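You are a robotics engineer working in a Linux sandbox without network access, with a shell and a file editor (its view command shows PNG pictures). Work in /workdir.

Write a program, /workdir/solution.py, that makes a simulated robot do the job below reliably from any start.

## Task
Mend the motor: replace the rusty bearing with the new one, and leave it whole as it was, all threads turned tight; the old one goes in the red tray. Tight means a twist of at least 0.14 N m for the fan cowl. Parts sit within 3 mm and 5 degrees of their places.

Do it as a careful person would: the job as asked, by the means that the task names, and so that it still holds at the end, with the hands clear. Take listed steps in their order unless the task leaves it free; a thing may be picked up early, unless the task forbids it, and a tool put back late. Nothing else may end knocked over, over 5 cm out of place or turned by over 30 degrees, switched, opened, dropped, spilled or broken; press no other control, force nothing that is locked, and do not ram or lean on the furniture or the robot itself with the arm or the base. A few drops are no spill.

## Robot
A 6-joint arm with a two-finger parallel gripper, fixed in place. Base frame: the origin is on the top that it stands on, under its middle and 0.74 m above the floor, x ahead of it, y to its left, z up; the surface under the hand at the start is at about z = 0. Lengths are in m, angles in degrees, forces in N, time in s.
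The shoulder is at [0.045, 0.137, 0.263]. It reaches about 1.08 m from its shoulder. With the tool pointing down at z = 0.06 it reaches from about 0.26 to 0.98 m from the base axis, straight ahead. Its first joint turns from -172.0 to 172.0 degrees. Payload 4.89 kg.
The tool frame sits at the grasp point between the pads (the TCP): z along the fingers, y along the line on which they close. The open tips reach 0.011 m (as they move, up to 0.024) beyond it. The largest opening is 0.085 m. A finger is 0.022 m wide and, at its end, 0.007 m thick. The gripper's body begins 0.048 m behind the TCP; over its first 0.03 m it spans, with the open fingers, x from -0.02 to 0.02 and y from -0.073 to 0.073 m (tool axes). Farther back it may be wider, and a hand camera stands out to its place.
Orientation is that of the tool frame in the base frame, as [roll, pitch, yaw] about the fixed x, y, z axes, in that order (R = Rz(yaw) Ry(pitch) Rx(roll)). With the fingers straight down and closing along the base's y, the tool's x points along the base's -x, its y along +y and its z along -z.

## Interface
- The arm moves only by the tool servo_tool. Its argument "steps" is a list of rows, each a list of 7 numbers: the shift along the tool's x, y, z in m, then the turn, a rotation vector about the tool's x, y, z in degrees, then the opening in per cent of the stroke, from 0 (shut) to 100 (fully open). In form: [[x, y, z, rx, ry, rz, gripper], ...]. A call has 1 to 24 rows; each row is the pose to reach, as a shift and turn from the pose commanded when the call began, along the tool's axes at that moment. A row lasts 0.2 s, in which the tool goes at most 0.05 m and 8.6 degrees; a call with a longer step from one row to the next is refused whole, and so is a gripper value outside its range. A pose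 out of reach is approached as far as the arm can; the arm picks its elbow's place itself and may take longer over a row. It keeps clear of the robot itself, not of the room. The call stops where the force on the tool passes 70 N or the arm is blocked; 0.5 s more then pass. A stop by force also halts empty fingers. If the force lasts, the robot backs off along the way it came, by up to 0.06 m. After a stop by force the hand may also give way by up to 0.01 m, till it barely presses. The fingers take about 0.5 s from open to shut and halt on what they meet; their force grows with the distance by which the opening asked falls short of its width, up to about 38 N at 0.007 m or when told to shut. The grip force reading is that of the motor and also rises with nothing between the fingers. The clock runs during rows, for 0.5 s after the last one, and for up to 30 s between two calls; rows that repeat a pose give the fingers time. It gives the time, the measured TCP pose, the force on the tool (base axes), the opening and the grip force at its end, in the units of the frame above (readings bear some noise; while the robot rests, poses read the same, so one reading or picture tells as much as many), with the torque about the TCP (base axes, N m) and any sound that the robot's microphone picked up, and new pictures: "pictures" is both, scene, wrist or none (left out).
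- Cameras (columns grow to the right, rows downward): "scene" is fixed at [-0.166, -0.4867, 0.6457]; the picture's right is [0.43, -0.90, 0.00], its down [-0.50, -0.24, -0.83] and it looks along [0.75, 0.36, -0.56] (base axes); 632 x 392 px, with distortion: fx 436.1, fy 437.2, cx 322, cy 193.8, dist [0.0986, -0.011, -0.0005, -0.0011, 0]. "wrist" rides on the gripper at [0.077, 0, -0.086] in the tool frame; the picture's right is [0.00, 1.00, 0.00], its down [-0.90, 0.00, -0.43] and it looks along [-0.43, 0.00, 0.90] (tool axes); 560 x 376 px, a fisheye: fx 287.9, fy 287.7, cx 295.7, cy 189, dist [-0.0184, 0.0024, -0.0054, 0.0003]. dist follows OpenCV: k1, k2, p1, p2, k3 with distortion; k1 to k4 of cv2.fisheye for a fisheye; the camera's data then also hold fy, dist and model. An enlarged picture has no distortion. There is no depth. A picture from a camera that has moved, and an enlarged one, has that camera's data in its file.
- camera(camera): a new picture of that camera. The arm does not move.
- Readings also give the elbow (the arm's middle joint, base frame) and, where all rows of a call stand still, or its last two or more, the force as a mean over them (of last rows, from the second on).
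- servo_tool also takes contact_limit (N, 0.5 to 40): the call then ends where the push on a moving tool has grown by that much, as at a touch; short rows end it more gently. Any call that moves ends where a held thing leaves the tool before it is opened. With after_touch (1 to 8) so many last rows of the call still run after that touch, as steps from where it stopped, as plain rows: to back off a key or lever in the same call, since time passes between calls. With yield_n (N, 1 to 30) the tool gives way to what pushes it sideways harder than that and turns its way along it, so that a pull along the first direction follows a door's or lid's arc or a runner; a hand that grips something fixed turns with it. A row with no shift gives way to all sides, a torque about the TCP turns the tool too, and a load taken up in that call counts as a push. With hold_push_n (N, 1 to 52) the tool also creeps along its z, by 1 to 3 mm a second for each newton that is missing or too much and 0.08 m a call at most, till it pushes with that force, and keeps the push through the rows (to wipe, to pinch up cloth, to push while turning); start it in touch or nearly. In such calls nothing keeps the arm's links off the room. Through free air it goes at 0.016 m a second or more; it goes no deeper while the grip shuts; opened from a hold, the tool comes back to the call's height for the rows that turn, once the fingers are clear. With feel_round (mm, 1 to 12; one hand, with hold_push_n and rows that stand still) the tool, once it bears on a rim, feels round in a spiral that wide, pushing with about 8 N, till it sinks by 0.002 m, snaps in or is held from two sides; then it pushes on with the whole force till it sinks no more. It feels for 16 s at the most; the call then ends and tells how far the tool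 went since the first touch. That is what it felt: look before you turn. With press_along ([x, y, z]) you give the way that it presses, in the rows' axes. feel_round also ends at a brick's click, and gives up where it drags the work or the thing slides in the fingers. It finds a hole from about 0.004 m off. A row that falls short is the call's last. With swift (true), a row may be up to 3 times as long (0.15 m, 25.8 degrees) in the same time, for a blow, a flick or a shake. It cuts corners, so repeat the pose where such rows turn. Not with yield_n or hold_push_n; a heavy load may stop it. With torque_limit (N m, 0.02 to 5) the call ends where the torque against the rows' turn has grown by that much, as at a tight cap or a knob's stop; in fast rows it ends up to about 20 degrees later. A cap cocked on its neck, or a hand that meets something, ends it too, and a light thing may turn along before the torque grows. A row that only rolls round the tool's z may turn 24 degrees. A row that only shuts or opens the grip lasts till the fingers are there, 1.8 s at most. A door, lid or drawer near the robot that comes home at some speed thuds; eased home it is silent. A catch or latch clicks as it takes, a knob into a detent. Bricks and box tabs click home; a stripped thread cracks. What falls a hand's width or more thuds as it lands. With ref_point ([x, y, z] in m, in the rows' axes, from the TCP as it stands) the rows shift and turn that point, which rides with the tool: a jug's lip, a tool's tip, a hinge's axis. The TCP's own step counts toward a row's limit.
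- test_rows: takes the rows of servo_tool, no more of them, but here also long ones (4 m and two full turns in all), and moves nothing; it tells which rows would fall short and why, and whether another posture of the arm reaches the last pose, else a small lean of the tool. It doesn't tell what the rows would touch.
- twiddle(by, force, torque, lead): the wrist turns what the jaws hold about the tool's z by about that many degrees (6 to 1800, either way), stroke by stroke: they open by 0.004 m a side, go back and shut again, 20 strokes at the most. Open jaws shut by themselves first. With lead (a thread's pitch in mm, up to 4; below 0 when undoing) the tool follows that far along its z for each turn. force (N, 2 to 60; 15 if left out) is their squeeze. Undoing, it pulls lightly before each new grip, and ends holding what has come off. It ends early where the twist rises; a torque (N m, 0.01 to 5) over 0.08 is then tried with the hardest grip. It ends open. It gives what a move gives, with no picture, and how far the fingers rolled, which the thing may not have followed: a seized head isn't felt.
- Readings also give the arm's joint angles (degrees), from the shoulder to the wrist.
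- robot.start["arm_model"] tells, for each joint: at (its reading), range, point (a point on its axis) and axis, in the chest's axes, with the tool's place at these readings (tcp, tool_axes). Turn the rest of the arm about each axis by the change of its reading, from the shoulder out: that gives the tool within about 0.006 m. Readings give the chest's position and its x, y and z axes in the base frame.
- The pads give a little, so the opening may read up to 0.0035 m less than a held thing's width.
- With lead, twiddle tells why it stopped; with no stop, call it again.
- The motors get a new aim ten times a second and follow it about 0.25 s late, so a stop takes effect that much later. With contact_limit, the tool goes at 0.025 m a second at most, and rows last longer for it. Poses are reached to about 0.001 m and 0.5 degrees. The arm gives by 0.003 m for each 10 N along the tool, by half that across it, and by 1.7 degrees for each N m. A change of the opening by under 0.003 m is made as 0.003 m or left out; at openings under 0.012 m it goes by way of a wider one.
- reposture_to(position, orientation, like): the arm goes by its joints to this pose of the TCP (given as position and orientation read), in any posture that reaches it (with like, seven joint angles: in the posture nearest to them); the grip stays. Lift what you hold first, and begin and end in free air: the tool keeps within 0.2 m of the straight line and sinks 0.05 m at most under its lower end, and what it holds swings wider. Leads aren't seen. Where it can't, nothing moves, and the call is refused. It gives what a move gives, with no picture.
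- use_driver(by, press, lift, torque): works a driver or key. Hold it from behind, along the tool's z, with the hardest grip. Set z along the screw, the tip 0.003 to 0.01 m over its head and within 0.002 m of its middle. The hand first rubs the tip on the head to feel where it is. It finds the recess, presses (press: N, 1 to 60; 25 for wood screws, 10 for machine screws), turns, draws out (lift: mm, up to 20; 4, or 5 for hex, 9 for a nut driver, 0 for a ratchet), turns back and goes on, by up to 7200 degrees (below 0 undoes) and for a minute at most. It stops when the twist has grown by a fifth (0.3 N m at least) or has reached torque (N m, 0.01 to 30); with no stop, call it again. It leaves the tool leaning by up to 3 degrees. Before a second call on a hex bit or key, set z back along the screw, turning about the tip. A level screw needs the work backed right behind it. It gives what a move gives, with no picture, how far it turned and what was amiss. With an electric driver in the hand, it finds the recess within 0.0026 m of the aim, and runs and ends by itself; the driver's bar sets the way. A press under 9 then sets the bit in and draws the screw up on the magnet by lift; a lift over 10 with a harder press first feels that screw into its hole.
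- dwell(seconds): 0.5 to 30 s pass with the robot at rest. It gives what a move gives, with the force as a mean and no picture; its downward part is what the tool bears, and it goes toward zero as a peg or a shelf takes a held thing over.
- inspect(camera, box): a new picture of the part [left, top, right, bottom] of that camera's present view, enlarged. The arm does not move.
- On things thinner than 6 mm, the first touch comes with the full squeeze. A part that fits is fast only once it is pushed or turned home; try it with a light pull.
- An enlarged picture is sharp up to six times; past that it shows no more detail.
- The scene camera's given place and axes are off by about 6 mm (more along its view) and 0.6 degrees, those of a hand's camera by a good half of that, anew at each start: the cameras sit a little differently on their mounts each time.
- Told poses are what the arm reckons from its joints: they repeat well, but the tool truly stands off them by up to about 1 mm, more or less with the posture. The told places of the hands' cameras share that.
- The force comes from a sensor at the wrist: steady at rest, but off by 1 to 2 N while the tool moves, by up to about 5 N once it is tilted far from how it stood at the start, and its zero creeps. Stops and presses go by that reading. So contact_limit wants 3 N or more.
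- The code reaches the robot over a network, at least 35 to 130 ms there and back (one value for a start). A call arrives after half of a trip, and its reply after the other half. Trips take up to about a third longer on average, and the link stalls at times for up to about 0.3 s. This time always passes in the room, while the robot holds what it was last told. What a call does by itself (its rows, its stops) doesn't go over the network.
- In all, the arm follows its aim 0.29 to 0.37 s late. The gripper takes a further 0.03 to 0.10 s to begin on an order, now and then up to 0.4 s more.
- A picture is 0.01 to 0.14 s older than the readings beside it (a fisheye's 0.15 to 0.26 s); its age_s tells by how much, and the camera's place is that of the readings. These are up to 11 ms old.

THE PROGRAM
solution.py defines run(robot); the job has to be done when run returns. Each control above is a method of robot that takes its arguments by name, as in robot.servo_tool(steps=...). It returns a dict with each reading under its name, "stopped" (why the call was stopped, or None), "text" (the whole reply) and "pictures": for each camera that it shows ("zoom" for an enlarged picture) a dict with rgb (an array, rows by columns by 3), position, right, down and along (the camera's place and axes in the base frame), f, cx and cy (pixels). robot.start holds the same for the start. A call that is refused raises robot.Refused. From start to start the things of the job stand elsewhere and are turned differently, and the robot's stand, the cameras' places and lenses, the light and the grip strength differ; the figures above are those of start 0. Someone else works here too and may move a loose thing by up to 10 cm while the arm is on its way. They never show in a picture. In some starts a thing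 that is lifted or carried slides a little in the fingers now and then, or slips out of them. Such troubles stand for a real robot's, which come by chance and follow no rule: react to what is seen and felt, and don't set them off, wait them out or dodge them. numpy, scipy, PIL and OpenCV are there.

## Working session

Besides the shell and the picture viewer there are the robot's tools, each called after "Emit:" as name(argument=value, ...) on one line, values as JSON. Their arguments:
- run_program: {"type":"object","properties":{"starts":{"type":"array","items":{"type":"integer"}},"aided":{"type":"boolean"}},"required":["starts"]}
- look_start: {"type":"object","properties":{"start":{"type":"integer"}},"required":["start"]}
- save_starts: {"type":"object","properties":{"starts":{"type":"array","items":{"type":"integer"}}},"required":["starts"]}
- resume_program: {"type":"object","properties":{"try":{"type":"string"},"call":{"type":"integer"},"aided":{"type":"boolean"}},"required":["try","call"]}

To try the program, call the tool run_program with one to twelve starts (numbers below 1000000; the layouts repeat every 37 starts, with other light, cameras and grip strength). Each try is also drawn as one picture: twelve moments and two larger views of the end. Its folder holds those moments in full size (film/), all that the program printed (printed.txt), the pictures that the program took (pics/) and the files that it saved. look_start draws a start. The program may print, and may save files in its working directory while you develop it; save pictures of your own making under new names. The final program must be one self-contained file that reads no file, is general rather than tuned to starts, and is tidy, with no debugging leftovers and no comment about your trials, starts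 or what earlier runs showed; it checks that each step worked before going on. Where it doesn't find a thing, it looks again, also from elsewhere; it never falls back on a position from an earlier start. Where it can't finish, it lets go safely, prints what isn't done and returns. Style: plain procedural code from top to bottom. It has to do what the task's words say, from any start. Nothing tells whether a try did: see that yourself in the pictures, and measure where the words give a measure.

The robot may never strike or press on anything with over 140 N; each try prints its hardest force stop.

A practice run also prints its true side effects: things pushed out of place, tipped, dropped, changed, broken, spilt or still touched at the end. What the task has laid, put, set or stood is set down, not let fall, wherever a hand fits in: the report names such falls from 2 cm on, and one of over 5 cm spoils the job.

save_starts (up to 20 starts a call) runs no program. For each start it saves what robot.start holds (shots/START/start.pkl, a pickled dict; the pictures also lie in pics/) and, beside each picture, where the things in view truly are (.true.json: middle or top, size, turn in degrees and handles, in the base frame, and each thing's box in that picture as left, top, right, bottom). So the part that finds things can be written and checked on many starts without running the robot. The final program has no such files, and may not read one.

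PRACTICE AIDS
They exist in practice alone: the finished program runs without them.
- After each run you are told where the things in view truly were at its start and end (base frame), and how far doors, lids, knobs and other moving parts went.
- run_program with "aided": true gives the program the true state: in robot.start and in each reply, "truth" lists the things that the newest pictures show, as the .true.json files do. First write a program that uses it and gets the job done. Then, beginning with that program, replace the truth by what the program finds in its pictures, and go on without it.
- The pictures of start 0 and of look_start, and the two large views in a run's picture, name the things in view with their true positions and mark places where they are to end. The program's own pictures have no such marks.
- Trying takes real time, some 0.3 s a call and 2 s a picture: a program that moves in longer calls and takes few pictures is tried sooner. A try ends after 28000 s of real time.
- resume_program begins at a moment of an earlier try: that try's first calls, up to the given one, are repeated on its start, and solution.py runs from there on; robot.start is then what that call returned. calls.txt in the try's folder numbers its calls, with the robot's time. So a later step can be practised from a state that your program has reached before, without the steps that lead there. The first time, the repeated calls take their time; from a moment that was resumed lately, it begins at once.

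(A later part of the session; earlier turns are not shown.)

```bash
cd /workdir; sed -n 1,420p dev/main.py
```

```text
"""Replace the rusty rear bearing of a small upright motor.

The cowl is unscrewed, the fan, the end shield and the old bearing are pulled off the shaft, and
the motor is built up again round the new bearing. Every part is found by the concentric rings on
its upper face. A part that has slipped or been moved is looked for, stood up if it has toppled,
and taken afresh. Lengths are in m, angles in degrees, forces in N, twists in N m.
"""
from collections import namedtuple
from itertools import product
from types import SimpleNamespace

import cv2
import numpy as np
from scipy import ndimage
from scipy.optimize import least_squares
from scipy.spatial.transform import Rotation

# seat: height of the part's underside on the motor; reach: TCP above that underside in a grip;
# press_gap: opening to press it home with; rings, under: radii of the edges on its two faces.
Part = namedtuple("Part", "name width height seat reach press_gap rings under")
COWL = Part("fan cowl", 0.056, 0.056, 0.088, 0.040, None,
            (0.028, 0.0236, 0.0196, 0.01755, 0.01355, 0.01155), (0.0283, 0.0254))
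FAN = Part("fan", 0.046, 0.014, 0.122, 0.0235, 0.014, (0.02305, 0.02095, 0.00825, 0.00405), (0.0233, 0.004))
SHIELD = Part("end shield", 0.050, 0.023, 0.096, 0.0235, 0.019, (0.01945, 0.00575), (0.025, 0.0229))
OLD = Part("rusty bearing", 0.030, 0.009, 0.106, 0.0245, None, *[(0.015, 0.01245, 0.0077, 0.005)] * 2)
NEW = Part("new bearing", 0.030, 0.009, 0.106, 0.0245, 0.014, *[(0.0144, 0.0124, 0.00755, 0.0057)] * 2)

# top: middle of a part's upper face; normal: the way in which that face looks.
Pose = namedtuple("Pose", "top normal")

SHAFT_TIP = 0.138
COWL_TOP = COWL.seat + COWL.height
COWL_TWIST = 0.25
TRAY_FLOOR = 0.004
SIGN_DISTANCE = 0.44  # the sign over the bench's back edge hangs this far behind the motor
CARRY_HEIGHT, SURVEY_HEIGHT, SIGN_CLEARANCE = 0.21, 0.36, 0.58

STROKE = 0.085
FINGERTIP = 0.0242  # the nearly shut fingers end this far beyond the TCP
HAND_LENGTH = 0.24  # from the wrist to the TCP
WRIST_OFFSET = 0.1  # from the forearm's end out to the hand's axis
BASE_AXIS = np.array([0.06, 0.0])
SHOULDER_OFFSET = 0.1335
SIDEWAYS_GIVE = 0.00015  # of the arm, in m for each N
MAST_ANGLE = -103  # past this the first joint brings the arm up against the mast on its stand
UP = np.array([0.0, 0.0, 1.0])
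LEAN_CAMERA_UP, LEAN_CAMERA_DOWN = 78, -48  # how far the hand can lean close over the bench
UPRIGHT = 8  # a part that leans less than this is taken as standing
LEAST_SHARE = 0.55  # of a face's rings that have to be seen
TRIES = 8

arm = SimpleNamespace()  # the robot, its last reading and the pose commanded to it
bench = SimpleNamespace()  # what has been found on the bench so far


class Unfinished(Exception):
    """The job cannot go on."""


class Retry(Exception):
    """The part is not where or as it should be and has to be taken afresh."""


class NoRoom(Retry):
    """The hand or the arm cannot get to the part."""


# ---------------------------------------------------------------- pictures

def project(pic, points):
    """Pixels of points of the base frame."""
    axes = np.array([pic["right"], pic["down"], pic["along"]])
    local = (np.asarray(points, float) - pic["position"]) @ axes.T
    x, y = np.moveaxis(local[..., :2] / np.maximum(local[..., 2:], 1e-6), -1, 0)
    radius = np.maximum(np.hypot(x, y), 1e-9)
    if pic.get("model") == "fisheye":
        angle = np.arctan(radius)
        scale = angle * np.polyval([*pic["dist"][::-1], 1], angle**2) / radius
        u, v = x * scale, y * scale
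    else:
        k1, k2, p1, p2, k3 = pic.get("dist", [0] * 5)
        scale = np.polyval([k3, k2, k1, 1], radius**2)
        u = x * scale + 2 * p1 * x * y + p2 * (radius**2 + 2 * x * x)
        v = y * scale + 2 * p2 * x * y + p1 * (radius**2 + 2 * y * y)
    pixels = np.stack([pic["cx"] + pic["f"] * u, pic["cy"] + pic.get("fy", pic["f"]) * v], -1)
    return np.where((radius < 1.6)[..., None], pixels, -9.0)


def colours(pic, points):
    """Colours seen at an array of points; NaN outside the picture."""
    pixels = project(pic, points).astype(np.float32)
    rgb = cv2.remap(pic["rgb"].astype(np.float32), pixels.reshape(len(pixels), -1, 2), None,
                    cv2.INTER_LINEAR, borderValue=(np.nan,) * 3)
    return rgb.reshape(*pixels.shape[:-1], 3)


def smoothed(pic):
    return dict(pic, rgb=cv2.GaussianBlur(pic["rgb"], (5, 5), 0.9))


def is_green(rgb):
    red, green, blue = np.moveaxis(rgb, -1, 0)
    return (green**2 > 1.25 * (red + 2) * (blue + 2)) & (green > 0.93 * np.maximum(red, blue))


def is_red(rgb):
    red, green, blue = np.moveaxis(rgb, -1, 0)
    return (red > 1.7 * np.maximum(green, blue) + 8) & (green < 1.35 * blue + 6)


def level_grid(centre, span, pitch):
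    ticks = np.arange(-int(span / pitch), int(span / pitch) + 1) * pitch
    x, y = np.meshgrid(ticks, ticks, indexing="ij")
    return np.stack([x, y, np.zeros_like(x)], -1) + centre


def circle(radius, count=72):
    angles = np.linspace(0, 2 * np.pi, count, endpoint=False)
    return radius * np.stack([np.cos(angles), np.sin(angles), np.zeros(count)], -1)


def unit(vector):
    return vector / (np.linalg.norm(vector) + 1e-12)


def angle(first, second):
    return np.degrees(np.arctan2(np.linalg.norm(np.cross(first, second)), first @ second))


def tipping(start, end):
    """The shortest rotation that takes one direction to another."""
    return Rotation.from_rotvec(angle(start, end) * unit(np.cross(start, end)), degrees=True)


def tilt(pose):
    return angle(pose.normal, UP)


def lies_flat(pose):
    return not 25 < tilt(pose) < 155


def best(scores, grid):
    return scores.max(), grid.reshape(-1, 3)[scores.argmax()]


def peaks(scores, grid, count, apart, least=0):
    """The best points of a scored grid, at some distance from each other."""
    for _ in range(count):
        score, point = best(scores, grid)
        if score > least:
            yield point
        scores = np.where(np.linalg.norm(grid - point, axis=-1) < apart, 0, scores)


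def motor_candidates(pic):
    """Places where a black cylinder seems to stand over a dark plate on the green bench."""
    pic = smoothed(pic)
    grid = level_grid(np.zeros(3), 0.85, 0.005)
    toward = (pic["position"] - grid) * [1, 1, 0]
    toward /= np.linalg.norm(toward, axis=-1, keepdims=True) + 1e-9
    across = np.cross(UP, toward)
    level = np.median(pic["rgb"][is_green(pic["rgb"].astype(float))][:, 1])

    def sample(offsets):
        return np.stack([colours(pic, grid + a * toward + b * across + z * UP) for a, b, z in offsets])

    def dark(rgb, limit):
        return ((rgb.max(-1) < limit * level) & ~is_green(rgb)).mean(0)

    cowl = sample([(0, b, z) for b in (-0.02, 0, 0.02) for z in (0.095, 0.115, 0.135)])
    beside = sample([(0, -0.04, 0.12), (0, 0.04, 0.12), (-0.04, 0, COWL_TOP)])
    plate = sample([p + 0.01 * UP for p in circle(0.046, 8) if p[0] > -0.01])
    around = sample([p for p in circle(0.1, 16) if p[0] > -0.01])
    scores = 2 * dark(cowl, 0.75) + 1 - dark(beside, 0.75) + dark(plate, 1.3) + is_green(around).mean(0)
    in_reach = np.abs(np.linalg.norm(grid, axis=-1) - 0.58) < 0.27
    return [point[:2] for point in peaks(ndimage.gaussian_filter(scores, 1) * in_reach, grid, 3, 0.08)]


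def red_tray(pic, near, span):
    """Middle of the largest broad red patch, or None."""
    grid = level_grid([*near, 0.02], span, 0.002)
    red = ndimage.binary_fill_holes(is_red(colours(smoothed(pic), grid)))
    labels, count = ndimage.label(ndimage.binary_opening(red, iterations=10))
    if not count:
        return None
    patch = labels == 1 + np.bincount(labels.ravel())[1:].argmax()
    return grid[patch].mean(0)[:2] if patch.sum() * 0.002**2 > 0.004 else None


def ring_scores(pic, radii, centre, normal, span, pitch):
    """For each point of a grid on a plane, how well edges run round it at the radii (up to 1)."""
    flat = level_grid(np.zeros(3), span + max(radii), pitch)
    grid = centre + flat @ tipping(UP, normal).as_matrix().T
    view = cv2.GaussianBlur(np.log(colours(pic, grid) + 12), (5, 5), 0.9)
    slope = np.nan_to_num(np.gradient(view, axis=0) + 1j * np.gradient(view, axis=1))
    edges = (slope**2).sum(-1) / ((np.abs(slope) ** 2).sum(-1) + 0.006)
    offsets = level_grid(np.zeros(3), max(radii) + 2 * pitch, pitch) @ [1, 1j, 0]
    bands = [np.clip(1 - np.abs(np.abs(offsets) - radius) / pitch, 0, 1) for radius in radii]
    kernel = np.mean([band / band.sum() for band in bands], 0) * np.exp(2j * np.angle(offsets))
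    scores = cv2.filter2D(edges.real, -1, kernel.real) + cv2.filter2D(edges.imag, -1, kernel.imag)
    return np.where(np.abs(flat).max(-1) <= span, scores, 0), grid


def best_rings(pic, radii, centre, normal, span, rises, pitch):
    """Score and middle of the best rings on several parallel planes."""
    trials = [best(*ring_scores(pic, radii, centre + rise * normal, normal, span, pitch)) for rise in rises]
    return max(trials, key=lambda trial: trial[0])


def fit_rings(pic, radii, centre, normal):
    """Fit concentric circles to the edges near them: centre, normal and share of them seen."""
    spokes = np.tile(circle(1.0), (len(radii), 1))
    sizes = np.repeat(radii, len(spokes) // len(radii))
    first, plane = np.array([*centre, 0, 0]), tipping(UP, normal)

    def lean(values):
        return plane * Rotation.from_rotvec([*values[3:], 0])

    def misfit(values, rays, wanted):
        axis = lean(values).apply(UP)
        hits = pic["position"] + rays * ((values[:3] - pic["position"]) @ axis / (rays @ axis))[:, None]
        prior = (values - first) * [0.02, 0.02, 0.02, 0.002, 0.002]
        return np.r_[np.linalg.norm(hits - values[:3], axis=1) - wanted, prior]

    values = first
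    for window in (0.0014, 0.001, 0.0007):
        lengths = sizes[:, None] + np.arange(-window, window, 0.00005)
        lines = values[:3] + lean(values).apply(spokes)[:, None] * lengths[..., None]
        profile = cv2.GaussianBlur(np.log(colours(pic, lines) + 12), (9, 1), 2)
        contrast = np.nan_to_num(np.linalg.norm(profile[:, 8:] - profile[:, :-8], axis=-1))
        edge = contrast.argmax(1)
        sharp = (contrast.max(1) > 0.06) & (edge > 0) & (edge < contrast.shape[1] - 1)
        rays = lines[np.arange(len(lines)), edge + 4][sharp] - pic["position"]
        fit = least_squares(misfit, values, args=(rays, sizes[sharp]), loss="cauchy", f_scale=0.00015,
                            x_scale=[0.001] * 3 + [0.03] * 2)
        values = fit.x
    return values[:3], lean(values).apply(UP), (np.abs(fit.fun[:-5]) < 0.0003).sum() / len(sizes)


def face_fits(pic, part, upper, centre, normal):
    """Tell apart, by their colour and by the fan's blades, the faces whose rings are alike."""
    inner, outer = (np.nan_to_num(colours(pic, centre + tipping(UP, normal).apply(circle(radius, 144))))
                    for radius in (0.01, 0.016))
    red, green, blue = np.median(inner, 0)
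    bladed = np.abs(np.diff(np.log(outer[:, 1] + 12))).mean() > 0.075
    if part in (OLD, NEW):
        return (blue > 1.35 * max(red, green)) == (part is NEW)
    if part is COWL:
        return green < 130
    if part is FAN and upper:
        return bladed
    return not bladed and green > 70 and blue < 1.5 * red and green < 1.3 * red


def pose_in(pic, part, guess, span, rises):
    """A part's pose near a guessed one, from the face turned to the camera, and the share seen."""
    side = np.sign(guess.normal @ (pic["position"] - guess.top))
    radii, depth = (part.rings, 0) if side > 0 else (part.under, part.height)
    outward = side * guess.normal
    score, centre = best_rings(pic, radii, guess.top - depth * guess.normal, outward, span, rises, 0.0005)
    centre, outward, share = fit_rings(pic, radii, centre, outward)
    if score < 0.3 or not face_fits(pic, part, side > 0, centre, outward):
        share = 0
    return Pose(centre + depth * side * outward, side * outward), share


def above_bench(part, pose):
    """Whether a pose is possible, with no corner of the part sunk into the bench."""
    lowest = pose.top[2] - part.height * max(0, pose.normal[2]) - part.width / 2 * np.hypot(*pose.normal[:2])
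    return lowest > -0.006


def likely_poses(pic, part, near):
    """The poses round a point, however tilted, that suit one picture best."""
    sight = unit(pic["position"] - near)
    ways = np.vstack([circle(np.sin(lean), int(1 + 42 * np.sin(lean))) + np.cos(lean) * UP
                      for lean in np.radians([0, 10, 20, 30, 40, 90])])
    for radii, depth, side in ((part.rings, 0, 1), (part.under, part.height, -1)):
        trials = [(*best_rings(pic, radii, near, way, 0.03, np.arange(-4, 5) * 0.009, 0.001), way)
                  for way in ways[ways @ sight > 0.25]]
        for _, centre, way in sorted(trials, key=lambda trial: -trial[0])[:5]:
            pose, share = pose_in(pic, part, Pose(centre - depth * way, side * way), 0.003, (-0.004, 0, 0.004))
            if share > 0.4 and above_bench(part, pose):
                yield pose


def shares_seen(pics, part, pose):
    """How much of a part in a given pose each picture shows, the best first."""
    fits = [pose_in(pic, part, pose, 0.006, (-0.003, 0, 0.003)) for pic in pics]
    return sorted((share * (angle(seen.normal, pose.normal) < 10) for seen, share in fits), reverse=True)


# ---------------------------------------------------------------- the arm

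def call(control, **arguments):
    arm.reading = getattr(arm.robot, control)(**arguments)
    arm.snapped |= "snap" in arm.reading["text"]
    return arm.reading


def measured_place():
    return np.array(arm.reading["position"], float)


def measured_turn():
    return Rotation.from_euler("xyz", arm.reading["orientation"], degrees=True)


def adopt_measured_pose():
    arm.place, arm.turn = measured_place(), measured_turn()


def push():
    """Force with which the hand presses down."""
    return arm.reading["wrist_force"][2]


def first_joint(place):
    """Angle of the first joint with the wrist over a place."""
    x, y = np.moveaxis(place[..., :2] - BASE_AXIS, -1, 0)
    return np.degrees(np.arctan2(y, x) - np.arcsin(SHOULDER_OFFSET / np.hypot(x, y).clip(SHOULDER_OFFSET)))


def swung_back(xy):
    """A place swung round the base, if need be, until the first joint keeps its least angle."""
    swing = Rotation.from_euler("z", max(0, arm.least_angle - first_joint(xy)), degrees=True)
    return BASE_AXIS + swing.as_matrix()[:2, :2] @ (xy - BASE_AXIS)


def at_ease(xy, nearest=0.36, farthest=0.83):
    """The nearest place at which the arm is neither cramped nor stretched out."""
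    distance = np.linalg.norm(xy - BASE_AXIS)
    return swung_back(BASE_AXIS + (xy - BASE_AXIS) * np.clip(distance, nearest, farthest) / distance)


def pointing_down(place, roll):
    """The fingers straight down at a place, with the last joint at the given angle."""
    return Rotation.from_euler("xyz", [180, 0, 180 + first_joint(place) - roll], degrees=True)


def camera_toward(place, way, limit=170):
    """The fingers straight down, the camera on the given side as far as the last joint allows."""
    roll = first_joint(place) - np.degrees(np.arctan2(-way[1], -way[0]))
    return pointing_down(place, np.clip((roll + 180) % 360 - 180, -limit, limit))


def working_turn(xy):
    """Keep the camera's side of the hand away from the leaflet, or from the motor when beside it."""
    outward = xy - bench.motor
    return camera_toward(xy, outward if 0.02 < np.linalg.norm(outward) < 0.16 else bench.front, 150)


def leaning(xy, way, lean):
    """The hand leaning back in a direction, the camera on top for a positive lean, else below."""
    return camera_toward(xy, way if lean < 0 else -way) * Rotation.from_euler("y", lean, degrees=True)


def straightened(turn):
    """The nearest way of holding the hand with the fingers straight down."""
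    return tipping(turn.apply(UP), -UP) * turn


def path_to(place, turn):
    """Shift and swing to a pose in the tool's axes, rolling the way round that the wrist can."""
    swing = (arm.turn.inv() * turn).as_rotvec(degrees=True)
    roll = arm.reading["joint angles"][-1] + swing[2] + first_joint(place) - first_joint(arm.place)
    if abs(roll) > 180 and abs(swing[2]) > 20:
        swing *= 1 - 360 / np.linalg.norm(swing)
    return arm.turn.inv().apply(place - arm.place), swing


def move(place=None, turn=None, step=0.04, **options):
    """Go straight to a pose and let the arm settle; return whether a touch ended the move."""
    place = arm.place if place is None else np.array(place, float)
    turn = arm.turn if turn is None else turn
    for _ in range(20):
        shift, swing = path_to(place, turn)
        count = int(max(1, np.ceil(np.linalg.norm(shift) / step - 0.01), np.ceil(np.linalg.norm(swing) / 8)))
        shares = np.minimum(np.arange(1, min(count + 2, 22) + 1) / count, 1)
        rows = [[*(share * shift).tolist(), *(share * swing).tolist(), arm.opening] for share in shares]
        reading = call("servo_tool", steps=rows, **options)
        stop, way, done = reading["stopped"] or "", arm.turn.apply(shift), shares[-1]
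        if "measured one" in stop:
            adopt_measured_pose()
        else:
            if stop:
                done = np.clip((measured_place() - arm.place) @ way / (way @ way + 1e-12), 0, 1)
            arm.place = arm.place + done * way
            arm.turn = arm.turn * Rotation.from_rotvec(done * swing, degrees=True)
        if "passed its limit" in stop or "blocked" in stop:
            adopt_measured_pose()
            raise Unfinished("the arm has run into something")
        if "out of reach" in reading["text"]:
            adopt_measured_pose()
            raise NoRoom("the arm does not reach that way")
        if arm.held and abs(reading["grip_width"] - arm.held.width) > 0.005:
            bench.seen[arm.held], arm.held = measured_place()[:2], None
            raise Retry("it slipped out of the fingers")
        if "left the tool" not in stop and (stop or done == 1):
            return bool(stop)
    raise Unfinished("a move does not come to its end")


def at_height(z):
    return np.array([*arm.place[:2], z])


def rise(z, step=0.02):
    if arm.place[2] < z:
        move(at_height(z), step=step)


def lower(z, step=0.005):
    """Go down feeling for a touch; return whether there was one."""
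    return move(at_height(z), step=step, contact_limit=4)


def open_to(width):
    arm.opening = float(min(100, 100 * width / STROKE))
```

```bash
cd /workdir; sed -n 420,1040p dev/main.py
```

```text
    arm.opening = float(min(100, 100 * width / STROKE))
    arm.held = None
    move()


def go_over(xy, z, turn=None):
    """Cross at a safe height with the fingers down, then come down to z over a place."""
    turn = working_turn(xy) if turn is None else turn
    if np.linalg.norm(xy - arm.place[:2]) < 0.02 and (arm.turn.inv() * turn).magnitude() < 0.2:
        height = max(z, arm.place[2])
        move([*xy, height], turn)
    else:
        height = max(z, CARRY_HEIGHT)
        rise(CARRY_HEIGHT)
        if angle(arm.turn.apply(UP), -UP) > 5 or first_joint(arm.place) < arm.least_angle - 1:
            move([*swung_back(arm.place[:2]), arm.place[2]], straightened(arm.turn), step=0.02)
        move([*swung_back(xy), height], straightened(turn), step=0.02 if arm.held else 0.04)
    miss = np.linalg.norm(measured_place() - [*xy, height])
    if miss > 0.0012 or (measured_turn().inv() * turn).magnitude() > 0.012:
        adopt_measured_pose()
        move([*xy, height], turn, step=0.02)
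    if height > z + 0.001 and move([*xy, z], step=0.01, contact_limit=6):
        rise(CARRY_HEIGHT)
        raise Retry("something is in the way")


def reachable(place, turn):
    shift, swing = path_to(np.array(place), turn)
    reply = arm.robot.test_rows(steps=[[*shift.tolist(), *swing.tolist(), arm.opening]])
    return "short" not in reply["text"]


# ---------------------------------------------------------------- looking

def corrected(pic):
    """A wrist picture with the camera's measured offset added to its place."""
    return dict(pic, position=pic["position"] + measured_turn().apply(arm.camera_error))


def wrist_picture():
    return corrected(arm.robot.camera(camera="wrist")["pictures"]["wrist"])


def close_up(point, radius):
    """An enlarged wrist picture of the surroundings of a point."""
    start = arm.robot.start
    lens = start["pictures"]["wrist"]
    since = measured_turn() * Rotation.from_euler("xyz", start["orientation"], degrees=True).inv()
    lens = dict(lens, position=measured_place() + since.apply(lens["position"] - start["position"]),
                **{axis: since.apply(lens[axis]) for axis in ("right", "down", "along")})
    size = np.array(lens["rgb"].shape[1::-1])
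    half = int(np.clip(lens["f"] * radius / np.linalg.norm(point - lens["position"]), 20, size.min() / 2))
    middle = np.clip(project(lens, point), half, size - half).astype(int)
    reply = arm.robot.inspect(camera="wrist", box=[*(middle - half).tolist(), *(middle + half).tolist()])
    return corrected(reply["pictures"]["zoom"])


def look_at(part, top, span=0.012, rises=(-0.005, 0, 0.005)):
    """The pose of a part that a close-up shows about upright with its top near a point, or None."""
    guess = Pose(np.array(top, float), UP)
    pose, share = pose_in(close_up(guess.top, part.width / 2 + span + 0.005), part, guess, span, rises)
    return pose if share >= LEAST_SHARE and above_bench(part, pose) else None


def on_shaft(pose):
    return np.linalg.norm(pose.top[:2] - bench.motor) < 0.005 and tilt(pose) < 20


def look_on_motor(part):
    """The part's pose if it is on the shaft, at its seat or above it."""
    top = part.seat + part.height
    go_over(bench.motor, max(0.19, top + 0.06))
    pose = look_at(part, [*bench.motor, top + 0.008], rises=np.arange(-0.008, 0.013, 0.004))
    return pose if pose and on_shaft(pose) else None


def look_in_hand(part):
    """The pose of the part between the fingers."""
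    guess = measured_place() + (part.height - part.reach) * UP
    return look_at(part, guess, 0.008, (-0.008, -0.004, 0, 0.004))


def look_around(part):
    """The part's pose, seen from close by, if it stands anywhere in the wrist camera's view."""
    below = np.array([*arm.place[:2], part.height + 0.002])
    scores, grid = ring_scores(wrist_picture(), part.rings, below, UP, 0.33, 0.001)
    for point in peaks(scores, grid, 3, 0.02, 0.33):
        pose = look_at(part, point)
        if pose and part is SHIELD:  # its hollow side can pass for its top
            turned = Pose(pose.top - part.height * UP, -UP)
            turned, share = pose_in(close_up(pose.top, 0.045), part, turned, 0.012, np.arange(-4, 2) * 0.005)
            if share > 0.85:
                return turned
        if pose:
            go_over(pose.top[:2], pose.top[2] + 0.06)
            return look_at(part, pose.top)
    return None


def examine(part, point):
    """The share that two views show of the part, however it lies near a point, and its pose."""
    pics, poses = [], []
    for way in circle(1, 8)[:, :2]:
        xy = at_ease(point[:2] + 0.6 * (CARRY_HEIGHT - point[2]) * way)
        turn = camera_toward(xy, way)
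        if (xy - bench.motor) @ bench.front > -0.02 and reachable([*xy, CARRY_HEIGHT], turn):
            go_over(xy, CARRY_HEIGHT, turn)
            pics.append(close_up(point, 0.06))
            poses += likely_poses(pics[-1], part, point)
    rated = [(shares_seen(pics, part, pose) + [0], pose) for pose in poses]
    shares, pose = max(rated, key=lambda trial: sum(trial[0]), default=([0, 0], None))
    return shares[1], pose


def turn_round(near):
    """Stand high over a place three ways, so that the bench all round it can be seen."""
    xy = at_ease(near, 0.42, 0.78)
    for roll in (-120, 0, 120):
        go_over(xy, SURVEY_HEIGHT, pointing_down(xy, roll))
        yield


def viewpoints(near):
    """Go to ever more places from which the bench round a point can be seen."""
    go_over(at_ease(near), CARRY_HEIGHT)
    yield
    yield from turn_round(bench.motor)
    for side in (0.25, -0.25):
        yield from turn_round(bench.motor + 0.15 * bench.front + side * bench.along)


def survey():
    """Pictures of the whole bench from high over the motor."""
    return [smoothed(wrist_picture()) for _ in turn_round(bench.motor)]


def changed_places():
    """The motor's top and the places on the bench that no longer look as they did at first."""
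    grid = level_grid([*bench.motor, 0.015], 0.45, 0.003)
    changed = False
    for first, now in zip(bench.at_first, survey()):
        change = np.log((colours(now, grid) + 12) / (colours(first, grid) + 12))
        changed |= np.linalg.norm(change - np.nanmedian(change, (0, 1)), axis=-1) > 0.3
    offsets = grid[..., :2] - bench.motor
    changed &= (offsets @ bench.front > -0.08) & (np.linalg.norm(offsets, axis=-1) > 0.05)
    blots = ndimage.gaussian_filter(1.0 * ndimage.binary_opening(changed), 4)
    return [np.array([*bench.motor, SHAFT_TIP]), *(spot + 0.01 * UP for spot in peaks(blots, grid, 10, 0.05, 0.2))]


def search_bench(part):
    """The pose of a loose part: it is looked for standing first, then lying in any way."""
    for _ in viewpoints(bench.seen[part]):
        pose = look_around(part)
        if pose:
            return pose
    arm.least_angle = MAST_ANGLE
    trials = []
    for point in changed_places():
        trials.append(examine(part, point))
        share, pose = max(trials, key=lambda trial: trial[0])
        if share > 0.72:
            break
    if share < LEAST_SHARE:
        raise Unfinished(f"the {part.name} is nowhere to be seen")
    return pose


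def find_tray():
    """Stand over the red tray and note its middle."""
    for _ in viewpoints(bench.tray):
        for _ in range(3):
            middle = red_tray(wrist_picture(), arm.place[:2], 0.35)
            if middle is None:
                break
            bench.tray = middle
            if np.linalg.norm(at_ease(middle) - arm.place[:2]) < 0.03:
                return
            go_over(at_ease(middle), CARRY_HEIGHT)
    raise Unfinished("the red tray is nowhere to be seen")


def room_round(free, pitch):
    """For each point of a grid, the distance to the nearest one that is not free."""
    return pitch * ndimage.distance_transform_edt(np.pad(ndimage.median_filter(free, 3), 1))[1:-1, 1:-1]


def handy(grid, slack=0):
    """Which points of a grid lie well in front of the motor and in easy reach."""
    offsets = grid[..., :2] - bench.motor
    reach = np.linalg.norm(grid[..., :2] - BASE_AXIS, axis=-1)
    in_front = (offsets @ bench.front > 0.12 - slack) & (np.linalg.norm(offsets, axis=-1) > 0.21 - slack)
    in_swing = first_joint(grid) > (MAST_ANGLE if slack else arm.least_angle)
    return in_front & in_swing & (reach > 0.37) & (reach < 0.83 + slack)


def free_spot():
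    """A place on the bare bench with room for a part and the fingers."""
    for slack, side in product((0, 0.06), (0, 0.12, -0.12)):
        xy = at_ease(bench.motor + 0.23 * bench.front + side * bench.along)
        go_over(xy, CARRY_HEIGHT)
        grid = level_grid([*xy, 0], 0.3, 0.004)
        room = room_round(is_green(colours(smoothed(wrist_picture()), grid)), 0.004)
        distance = np.linalg.norm(grid[..., :2] - bench.motor, axis=-1)
        usable = handy(grid, slack) & (room > 0.06)
        if usable.any():
            return best((1 + np.minimum(room, 0.08) - 0.2 * distance) * usable, grid)[1][:2]
    raise Unfinished("there is no free place on the bench")


def can_lean(spot, way):
    """Whether the arm can lay the hand down from a place in a direction, its own joints well up."""
    wrist = spot + HAND_LENGTH * way
    aside = (np.degrees(np.arctan2(way[1], way[0])) - first_joint(wrist) + 180) % 360 - 180
    return way @ bench.front > 0.4 and 35 < abs(aside) < 80 and 0.42 < np.linalg.norm(wrist - BASE_AXIS) < 0.8


def turning_place():
    """A place on the bare bench and a direction from it in which the hand has room to lie down."""
    grid = level_grid([*bench.motor, 0], 0.9, 0.005)
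    bare = np.any([is_green(colours(pic, grid)) for pic in survey()], 0)
    outline = cv2.convexHull(cv2.findNonZero(bare.astype(np.uint8)))
    beyond = cv2.fillConvexPoly(np.zeros(bare.shape, np.uint8), outline, 1) == 0
    clearance = room_round(bare | beyond, 0.005)

    def merit(spot, way):
        lane = (spot + np.outer(np.arange(0, 0.31, 0.02), way) - grid[0, 0, :2]) / 0.005
        room = ndimage.map_coordinates(clearance, lane.T, order=0).min()
        return min(room, 0.1) - 0.1 * np.linalg.norm(spot - bench.motor)

    spots = grid[handy(grid) & (room_round(bare, 0.005) > 0.07)][::7, :2]
    options = [(spot, way) for spot in spots for way in circle(1, 24)[:, :2] if can_lean(spot, way)]
    if not options:
        raise Unfinished("there is no room on the bench to turn a part over")
    return max(options, key=lambda option: merit(*option))


# ---------------------------------------------------------------- finding the motor

def feel_way(place, turn=None):
    if move(place, turn, step=0.02, contact_limit=10):
        raise Unfinished("the way to the motor is blocked")


def turn_about(point, swing):
    """Swing the hand round a point by a rotation vector, in short chords."""
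    count = int(np.ceil(np.linalg.norm(swing) / 5))
    chord = Rotation.from_rotvec(swing / count, degrees=True)
    for _ in range(count):
        feel_way(point + chord.apply(arm.place - point), chord * arm.turn)


def approach(xy):
    """Bring the hand from its start to high over a place, keeping the arm off the sign and the mast."""
    heading = Rotation.from_euler("z", first_joint(arm.place), degrees=True)
    behind_sign = (xy - arm.place[:2]) @ bench.front > SIGN_DISTANCE
    if behind_sign:  # the hand is tipped up over it, the elbow neither sinking nor drawing back
        just_over_wrist = arm.place + heading.apply([-WRIST_OFFSET, 0, HAND_LENGTH + 0.006])
        turn_about(just_over_wrist, heading.apply([0, -60, 0]))
        feel_way(at_height(max(arm.place[2], SIGN_CLEARANCE)))
    if first_joint(arm.place) < MAST_ANGLE:
        turn_about([*BASE_AXIS, 0], (MAST_ANGLE - first_joint(arm.place)) * UP)
    if behind_sign:
        feel_way([*at_ease(xy, 0, 0.49), SIGN_CLEARANCE], straightened(arm.turn))
    else:
        here = arm.place[:2]
        outward = at_ease(here, 0.45, 1) - here
        forward = np.clip((xy - here) @ bench.front - 0.28, 0, 0.06) - min(0, outward @ bench.front)
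        feel_way([*(here + outward + forward * bench.front), arm.place[2]])
    feel_way([*xy, SURVEY_HEIGHT])


def calibrate(guess):
    """Find the motor's axis and the wrist camera's offset from three views of the cowl."""
    blocks, tops = [], []
    for roll in (120, 0, -120):
        go_over(guess, CARRY_HEIGHT, pointing_down(guess, roll))
        pose = look_at(COWL, [*guess, COWL_TOP], 0.016, (-0.008, -0.004, 0, 0.004, 0.008))
        if not pose:
            return False
        blocks.append(np.hstack([-measured_turn().as_matrix(), np.eye(3)[:, :2]]))
        tops.append(pose.top - COWL_TOP * UP)
    blocks, tops = np.vstack(blocks), np.concatenate(tops)
    answer = np.linalg.lstsq(blocks, tops, rcond=None)[0]
    if np.abs(blocks @ answer - tops).max() > 0.0015:
        return False
    arm.camera_error += answer[:3]
    bench.motor = answer[3:]
    return True


def find_motor():
    """Pick the motor and the red tray out of the scene picture, then measure from close by."""
    for attempt in range(3):
        scene = arm.robot.camera(camera="scene")["pictures"]["scene"]
        for guess in motor_candidates(scene):
            bench.tray = red_tray(scene, guess, 0.35)
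            if bench.tray is None:
                continue
            bench.motor, bench.along = guess, unit(guess - bench.tray)
            bench.front = np.array([bench.along[1], -bench.along[0]])
            approach(guess)
            go_over(guess, SURVEY_HEIGHT - 0.04, pointing_down(guess, 120))
            pose = look_at(COWL, [*guess, COWL_TOP], 0.06, (-0.007, 0, 0.007))
            if pose and calibrate(pose.top[:2]):
                return
            rise(SURVEY_HEIGHT)
        move(at_height(0.45 + 0.08 * attempt), step=0.02, contact_limit=8)
    raise Unfinished("the motor is nowhere to be seen")


def spare_leaflet():
    """Where the shoulder would sweep into the leaflet, swing little farther than the motor needs."""
    corner = bench.motor - 0.21 * bench.along - 0.33 * bench.front
    if np.linalg.norm(corner - BASE_AXIS) < 0.25:
        arm.least_angle = max(MAST_ANGLE, first_joint(bench.motor) - 18)


# ---------------------------------------------------------------- handling the parts

def gripping_turn(pose, spin=0):
    """How to hold the hand across a loose part's width, the fingers clear of its neighbours."""
    xy = pose.top[:2]
    way = working_turn(xy).apply([1, 0, 0])
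    if lies_flat(pose):
        gaps = [np.r_[xy - other, 0] for other in bench.seen.values() if np.linalg.norm(xy - other) > 0.03]
        gap = min(gaps, key=np.linalg.norm, default=way)
        if np.linalg.norm(gap) < 0.11 and np.linalg.norm(xy - bench.motor) > 0.16:
            way = gap if gap @ way > 0 else -gap
        way = Rotation.from_euler("z", spin, degrees=True).apply(way)
    else:
        camera = xy + 0.08 * unit(pose.normal[:2]) - bench.motor
        crowded = np.linalg.norm(camera) < 0.08 or camera @ bench.front < -0.02
        way = -pose.normal if crowded and way @ pose.normal < 0 else pose.normal
    beside_motor = pose.top[2] < COWL.seat and np.linalg.norm(xy - bench.motor) < 0.09
    return leaning(xy, way, -15) if beside_motor else camera_toward(xy, way)


def reach_round(part, pose, turn, shift=0):
    """Lower the open fingers round a part, a little aside if asked; return whether they get there."""
    middle = pose.top - part.height / 2 * pose.normal
    deeper = 0.0035 if part is OLD and on_shaft(pose) else 0.008 * np.hypot(*pose.normal[:2])
    z = max(FINGERTIP, middle[2] + part.reach - part.height / 2 - deeper)
    try:
        go_over(middle[:2] + turn.apply([shift, 0, -0.012])[:2], z + 0.045, turn)
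        if not lower(z, step=0.004) or arm.place[2] < z + 0.003:
            return True
    except Retry:
        pass
    rise(z + 0.045)
    return False


def feel_for_room(part, pose):
    """Try one way after another to get the narrowly opened fingers round a hemmed-in part."""
    open_to(part.width + 0.006)
    spins = (0, 22, -22, 45, -45, 68, -68, 90) if lies_flat(pose) else (0,)
    return any(reach_round(part, pose, gripping_turn(pose, spin), shift)
               for spin in spins for shift in (0.008, -0.008))


def grasp(part, pose, turn):
    """Get the fingers round a part, see that it is still there and shut them."""
    open_to(part.width + 0.025)
    if not reach_round(part, pose, turn):
        if on_shaft(pose) or not feel_for_room(part, pose):
            raise NoRoom("the fingers do not go down round it")
    elif tilt(pose) < UPRIGHT:
        there = look_at(part, pose.top, 0.008, (0,))
        if not there or np.linalg.norm(there.top - pose.top) > 0.004:
            raise Retry("it is not between the fingers")
    open_to(0)
    if abs(arm.reading["grip_width"] - part.width) > 0.004:
        raise Retry("the fingers did not get hold of it")
    arm.held = part


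def unscrew():
    """Turn the held cowl until it has come off its thread."""
    for _ in range(3):
        reading = call("twiddle", by=-1440, lead=-2, force=30, torque=0.6)
        adopt_measured_pose()
        if "still held" in reading["text"]:
            return
        if "rose" in reading["text"]:  # it rests against the start of its thread
            call("twiddle", by=180, lead=2, force=30, torque=COWL_TWIST)
    arm.held = None
    raise Retry("it does not come off its thread")


def pull_off():
    """Draw the held part up until it is free, giving way sideways so that it does not jam."""
    start = measured_place()[2]
    while push() < -3 or measured_place()[2] < start + 0.004:
        if push() < -50 or arm.place[2] > start + 0.05:
            raise Retry("it is stuck")
        give = SIDEWAYS_GIVE * np.array(arm.reading["wrist_force"][:2])
        move(arm.place + [*give, 0.003], step=0.002)


def release(part):
    bench.seen[part] = arm.place[:2]
    open_to(part.width + 0.015)
    rise(part.height + 0.06)


def set_down(part, xy, turn):
    """Lower the held part until it bears on the bench, and let go."""
    go_over(xy, part.reach + 0.03, turn)
    if not lower(0.012, step=0.002):
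        raise Retry("nothing bears it")
    release(part)


def stand_up(part, pose):
    """Set a toppled part down as nearly upright as the hand can turn it, so that it rights itself."""
    arm.least_angle = MAST_ANGLE
    spot, way = turning_place()
    grasp(part, pose, gripping_turn(pose))
    pull_off()
    if tilt(pose) > 135:
        set_down(part, spot, camera_toward(spot, way))
        pose = Pose(np.array([*spot, 0]), -UP)
        grasp(part, pose, leaning(spot, way, LEAN_CAMERA_DOWN))
    x, _, z = arm.turn.inv().apply(pose.normal)
    lean = np.clip(np.degrees(np.arctan2(x, -z)), LEAN_CAMERA_DOWN, LEAN_CAMERA_UP)
    set_down(part, spot, leaning(spot, way, lean))


def take(part):
    """Get a part into the hand, upright, from the motor or from wherever it lies."""
    open_to(STROKE)
    by_motor = np.linalg.norm(bench.seen[part] - bench.motor) < 0.1
    pose = by_motor and look_on_motor(part) or search_bench(part)
    bench.seen[part] = pose.top[:2]
    if on_shaft(pose):
        grasp(part, Pose(np.array([*bench.motor, pose.top[2]]), UP), working_turn(bench.motor))
        if part is COWL:
            unscrew()
        else:
            pull_off()
        rise(SHAFT_TIP + part.reach + 0.015, step=0.005)
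    elif tilt(pose) < UPRIGHT:
        grasp(part, pose, gripping_turn(pose))
    else:
        stand_up(part, pose)
        raise Retry("it had to be stood up first")
    rise(CARRY_HEIGHT)


def park(part):
    """Stand the held part on a free place of the bench."""
    pose = Pose(np.array([*free_spot(), part.height]), UP)
    set_down(part, pose.top[:2], gripping_turn(pose))
    if not look_at(part, pose.top, 0.016):
        raise Retry("it does not stand where it was put")


def scrap(part):
    """Lay the held part in the red tray, leaning the hand toward where the arm is at ease."""
    find_tray()
    way = unit(at_ease(bench.tray) - bench.tray)
    z = TRAY_FLOOR + FINGERTIP + 0.004  # fingertips pressed on the light tray would make it jump
    for lean in (0, 10, 20, 30):
        turn = leaning(bench.tray, way, lean) if lean else working_turn(bench.tray)
        wrist = bench.tray - HAND_LENGTH * turn.apply(UP)[:2]
        if first_joint(wrist) > arm.least_angle and reachable([*bench.tray, z - 0.005], turn):
            break
    go_over(bench.tray, z + 0.025, turn)
    lower(z, step=0.002)
    release(part)
    if not in_tray(part):
        raise Retry("it does not lie in the red tray")


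def in_tray(part):
    """Whether the part is seen lying on the floor of the red tray."""
    find_tray()
    pose = look_at(part, [*bench.tray, TRAY_FLOOR + part.height], 0.05, (0,))
    return bool(pose) and pose.top[2] < TRAY_FLOOR + part.height + 0.01


def put_on_shaft(part):
    """Line the held part up with the shaft and lower it until it bears just above its seat."""
    bench.seen[part] = bench.motor
    go_over(bench.motor, SHAFT_TIP + part.reach + 0.02)
    pose = look_in_hand(part)
    if not pose or tilt(pose) > 6 or np.linalg.norm(pose.top[:2] - bench.motor) > 0.005:
        park(part)
        raise Retry("it sits askew in the fingers")
    underside = pose.top - part.height * pose.normal - measured_place()
    move([*(bench.motor - underside[:2]), arm.place[2]])
    seated = part.seat - underside[2]
    lower(seated - 0.003, step=0.003)
    if measured_place()[2] > seated + 0.0045:
        move(hold_push_n=14, feel_round=3)
    if measured_place()[2] > seated + (0.018 if part is NEW else 0.007):
        rise(CARRY_HEIGHT, step=0.005)
        park(part)
        raise Retry("it does not go onto the shaft")


def press_home(part):
    """Press a part down the shaft with the fingertips, one on either side of the shaft."""
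    home = part.seat + part.height + FINGERTIP
    open_to(part.width + 0.015)
    go_over(bench.motor, SHAFT_TIP + FINGERTIP + 0.012)
    open_to(part.press_gap)
    lower(home - 0.004, step=0.003)
    if measured_place()[2] > home + (0.018 if part is NEW else 0.007):
        raise Retry("it stands too high to be pressed")
    while not (arm.snapped and part is not NEW) and arm.place[2] > home - 0.03:
        if push() > (42 if part is NEW and measured_place()[2] < home + 0.0015 else 52):
            break
        arm.opening = 100 * arm.reading["grip_width"] / STROKE
        move(arm.place - 0.002 * UP, step=0.001)
    gap = measured_place()[2] - home
    rise(measured_place()[2] + 0.003, step=0.005)
    rise(CARRY_HEIGHT - 0.02)
    if gap > 0.002 or not (arm.snapped or part is NEW):
        raise Retry("it did not go home")


def screw_on(part):
    """Turn the held cowl onto its thread, then try that it bears the twist."""
    for _ in range(2):
        reading = call("twiddle", by=1440, lead=2, force=30, torque=COWL_TWIST)
        if "rose" in reading["text"]:
            break
    adopt_measured_pose()
    open_to(0)
    for _ in range(12):
        move(turn=arm.turn * Rotation.from_rotvec([0, 0, 0.7], degrees=True))
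        twist = arm.reading["moment"][2]
        if twist > 0.8 * COWL_TWIST:
            break
    open_to(STROKE)
    if twist < 0.8 * COWL_TWIST:
        raise Retry("it does not turn tight")


def refit(part):
    """Fix the held part to the motor and see that it sits in its place."""
    arm.snapped = False
    put_on_shaft(part)
    if part is COWL:
        screw_on(part)
    else:
        press_home(part)
    open_to(STROKE)
    pose = look_on_motor(part)
    if not pose or tilt(pose) > 4 or pose.top[2] > part.seat + part.height + 0.003:
        raise Retry("it does not sit in its place")


def relax():
    """Take the strain off the arm, open the fingers and lift them clear."""
    arm.held = None
    move(measured_place())
    open_to(min(STROKE, arm.reading["grip_width"] + 0.015))
    rise(CARRY_HEIGHT, step=0.01)


def handle(part, deliver):
    """Take a part and deliver it, beginning afresh whenever that goes wrong."""
    for _ in range(TRIES):
        try:
            if arm.held is not part:
                take(part)
            deliver(part)
            return
        except Retry as trouble:
            reason = f"{part.name}: {trouble}"
            print(reason)
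            if arm.held is None or arm.place[2] < CARRY_HEIGHT - 0.001:
                relax()
            if isinstance(trouble, NoRoom) and deliver is scrap and in_tray(part):
                return
    raise Unfinished(reason)


def let_go_safely():
    """Set down what is held and lift the open hand clear."""
    try:
        if arm.held:
            rise(CARRY_HEIGHT, step=0.005)
            park(arm.held)
        relax()
    except (Unfinished, Retry, arm.robot.Refused) as trouble:
        print(f"The hand could not be cleared: {trouble}.")


def run(robot):
    vars(arm).update(robot=robot, reading=robot.start, opening=100.0, held=None, snapped=False,
                     camera_error=np.zeros(3), least_angle=MAST_ANGLE)
    adopt_measured_pose()
    steps = [(COWL, park), (FAN, park), (SHIELD, park), (OLD, scrap),
             (NEW, refit), (SHIELD, refit), (FAN, refit), (COWL, refit)]
    try:
        find_motor()
        spare_leaflet()
        bench.at_first = survey()
        bench.seen = dict.fromkeys((COWL, FAN, SHIELD, OLD, NEW), bench.motor)
        bench.seen[NEW] = search_bench(NEW).top[:2]
        while steps:
            handle(*steps[0])
            steps.pop(0)
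        steps.append((OLD, scrap))  # it may have been moved since
        if not in_tray(OLD):
            handle(OLD, scrap)
        go_over(bench.motor, SURVEY_HEIGHT - 0.05)
        print("The motor is mended and the rusty bearing lies in the red tray.")
    except (Unfinished, Retry, robot.Refused) as trouble:
        let_go_safely()
        print(f"Stopped: {trouble}. Not done:", ", ".join(f"{do.__name__} the {part.name}" for part, do in steps))
```

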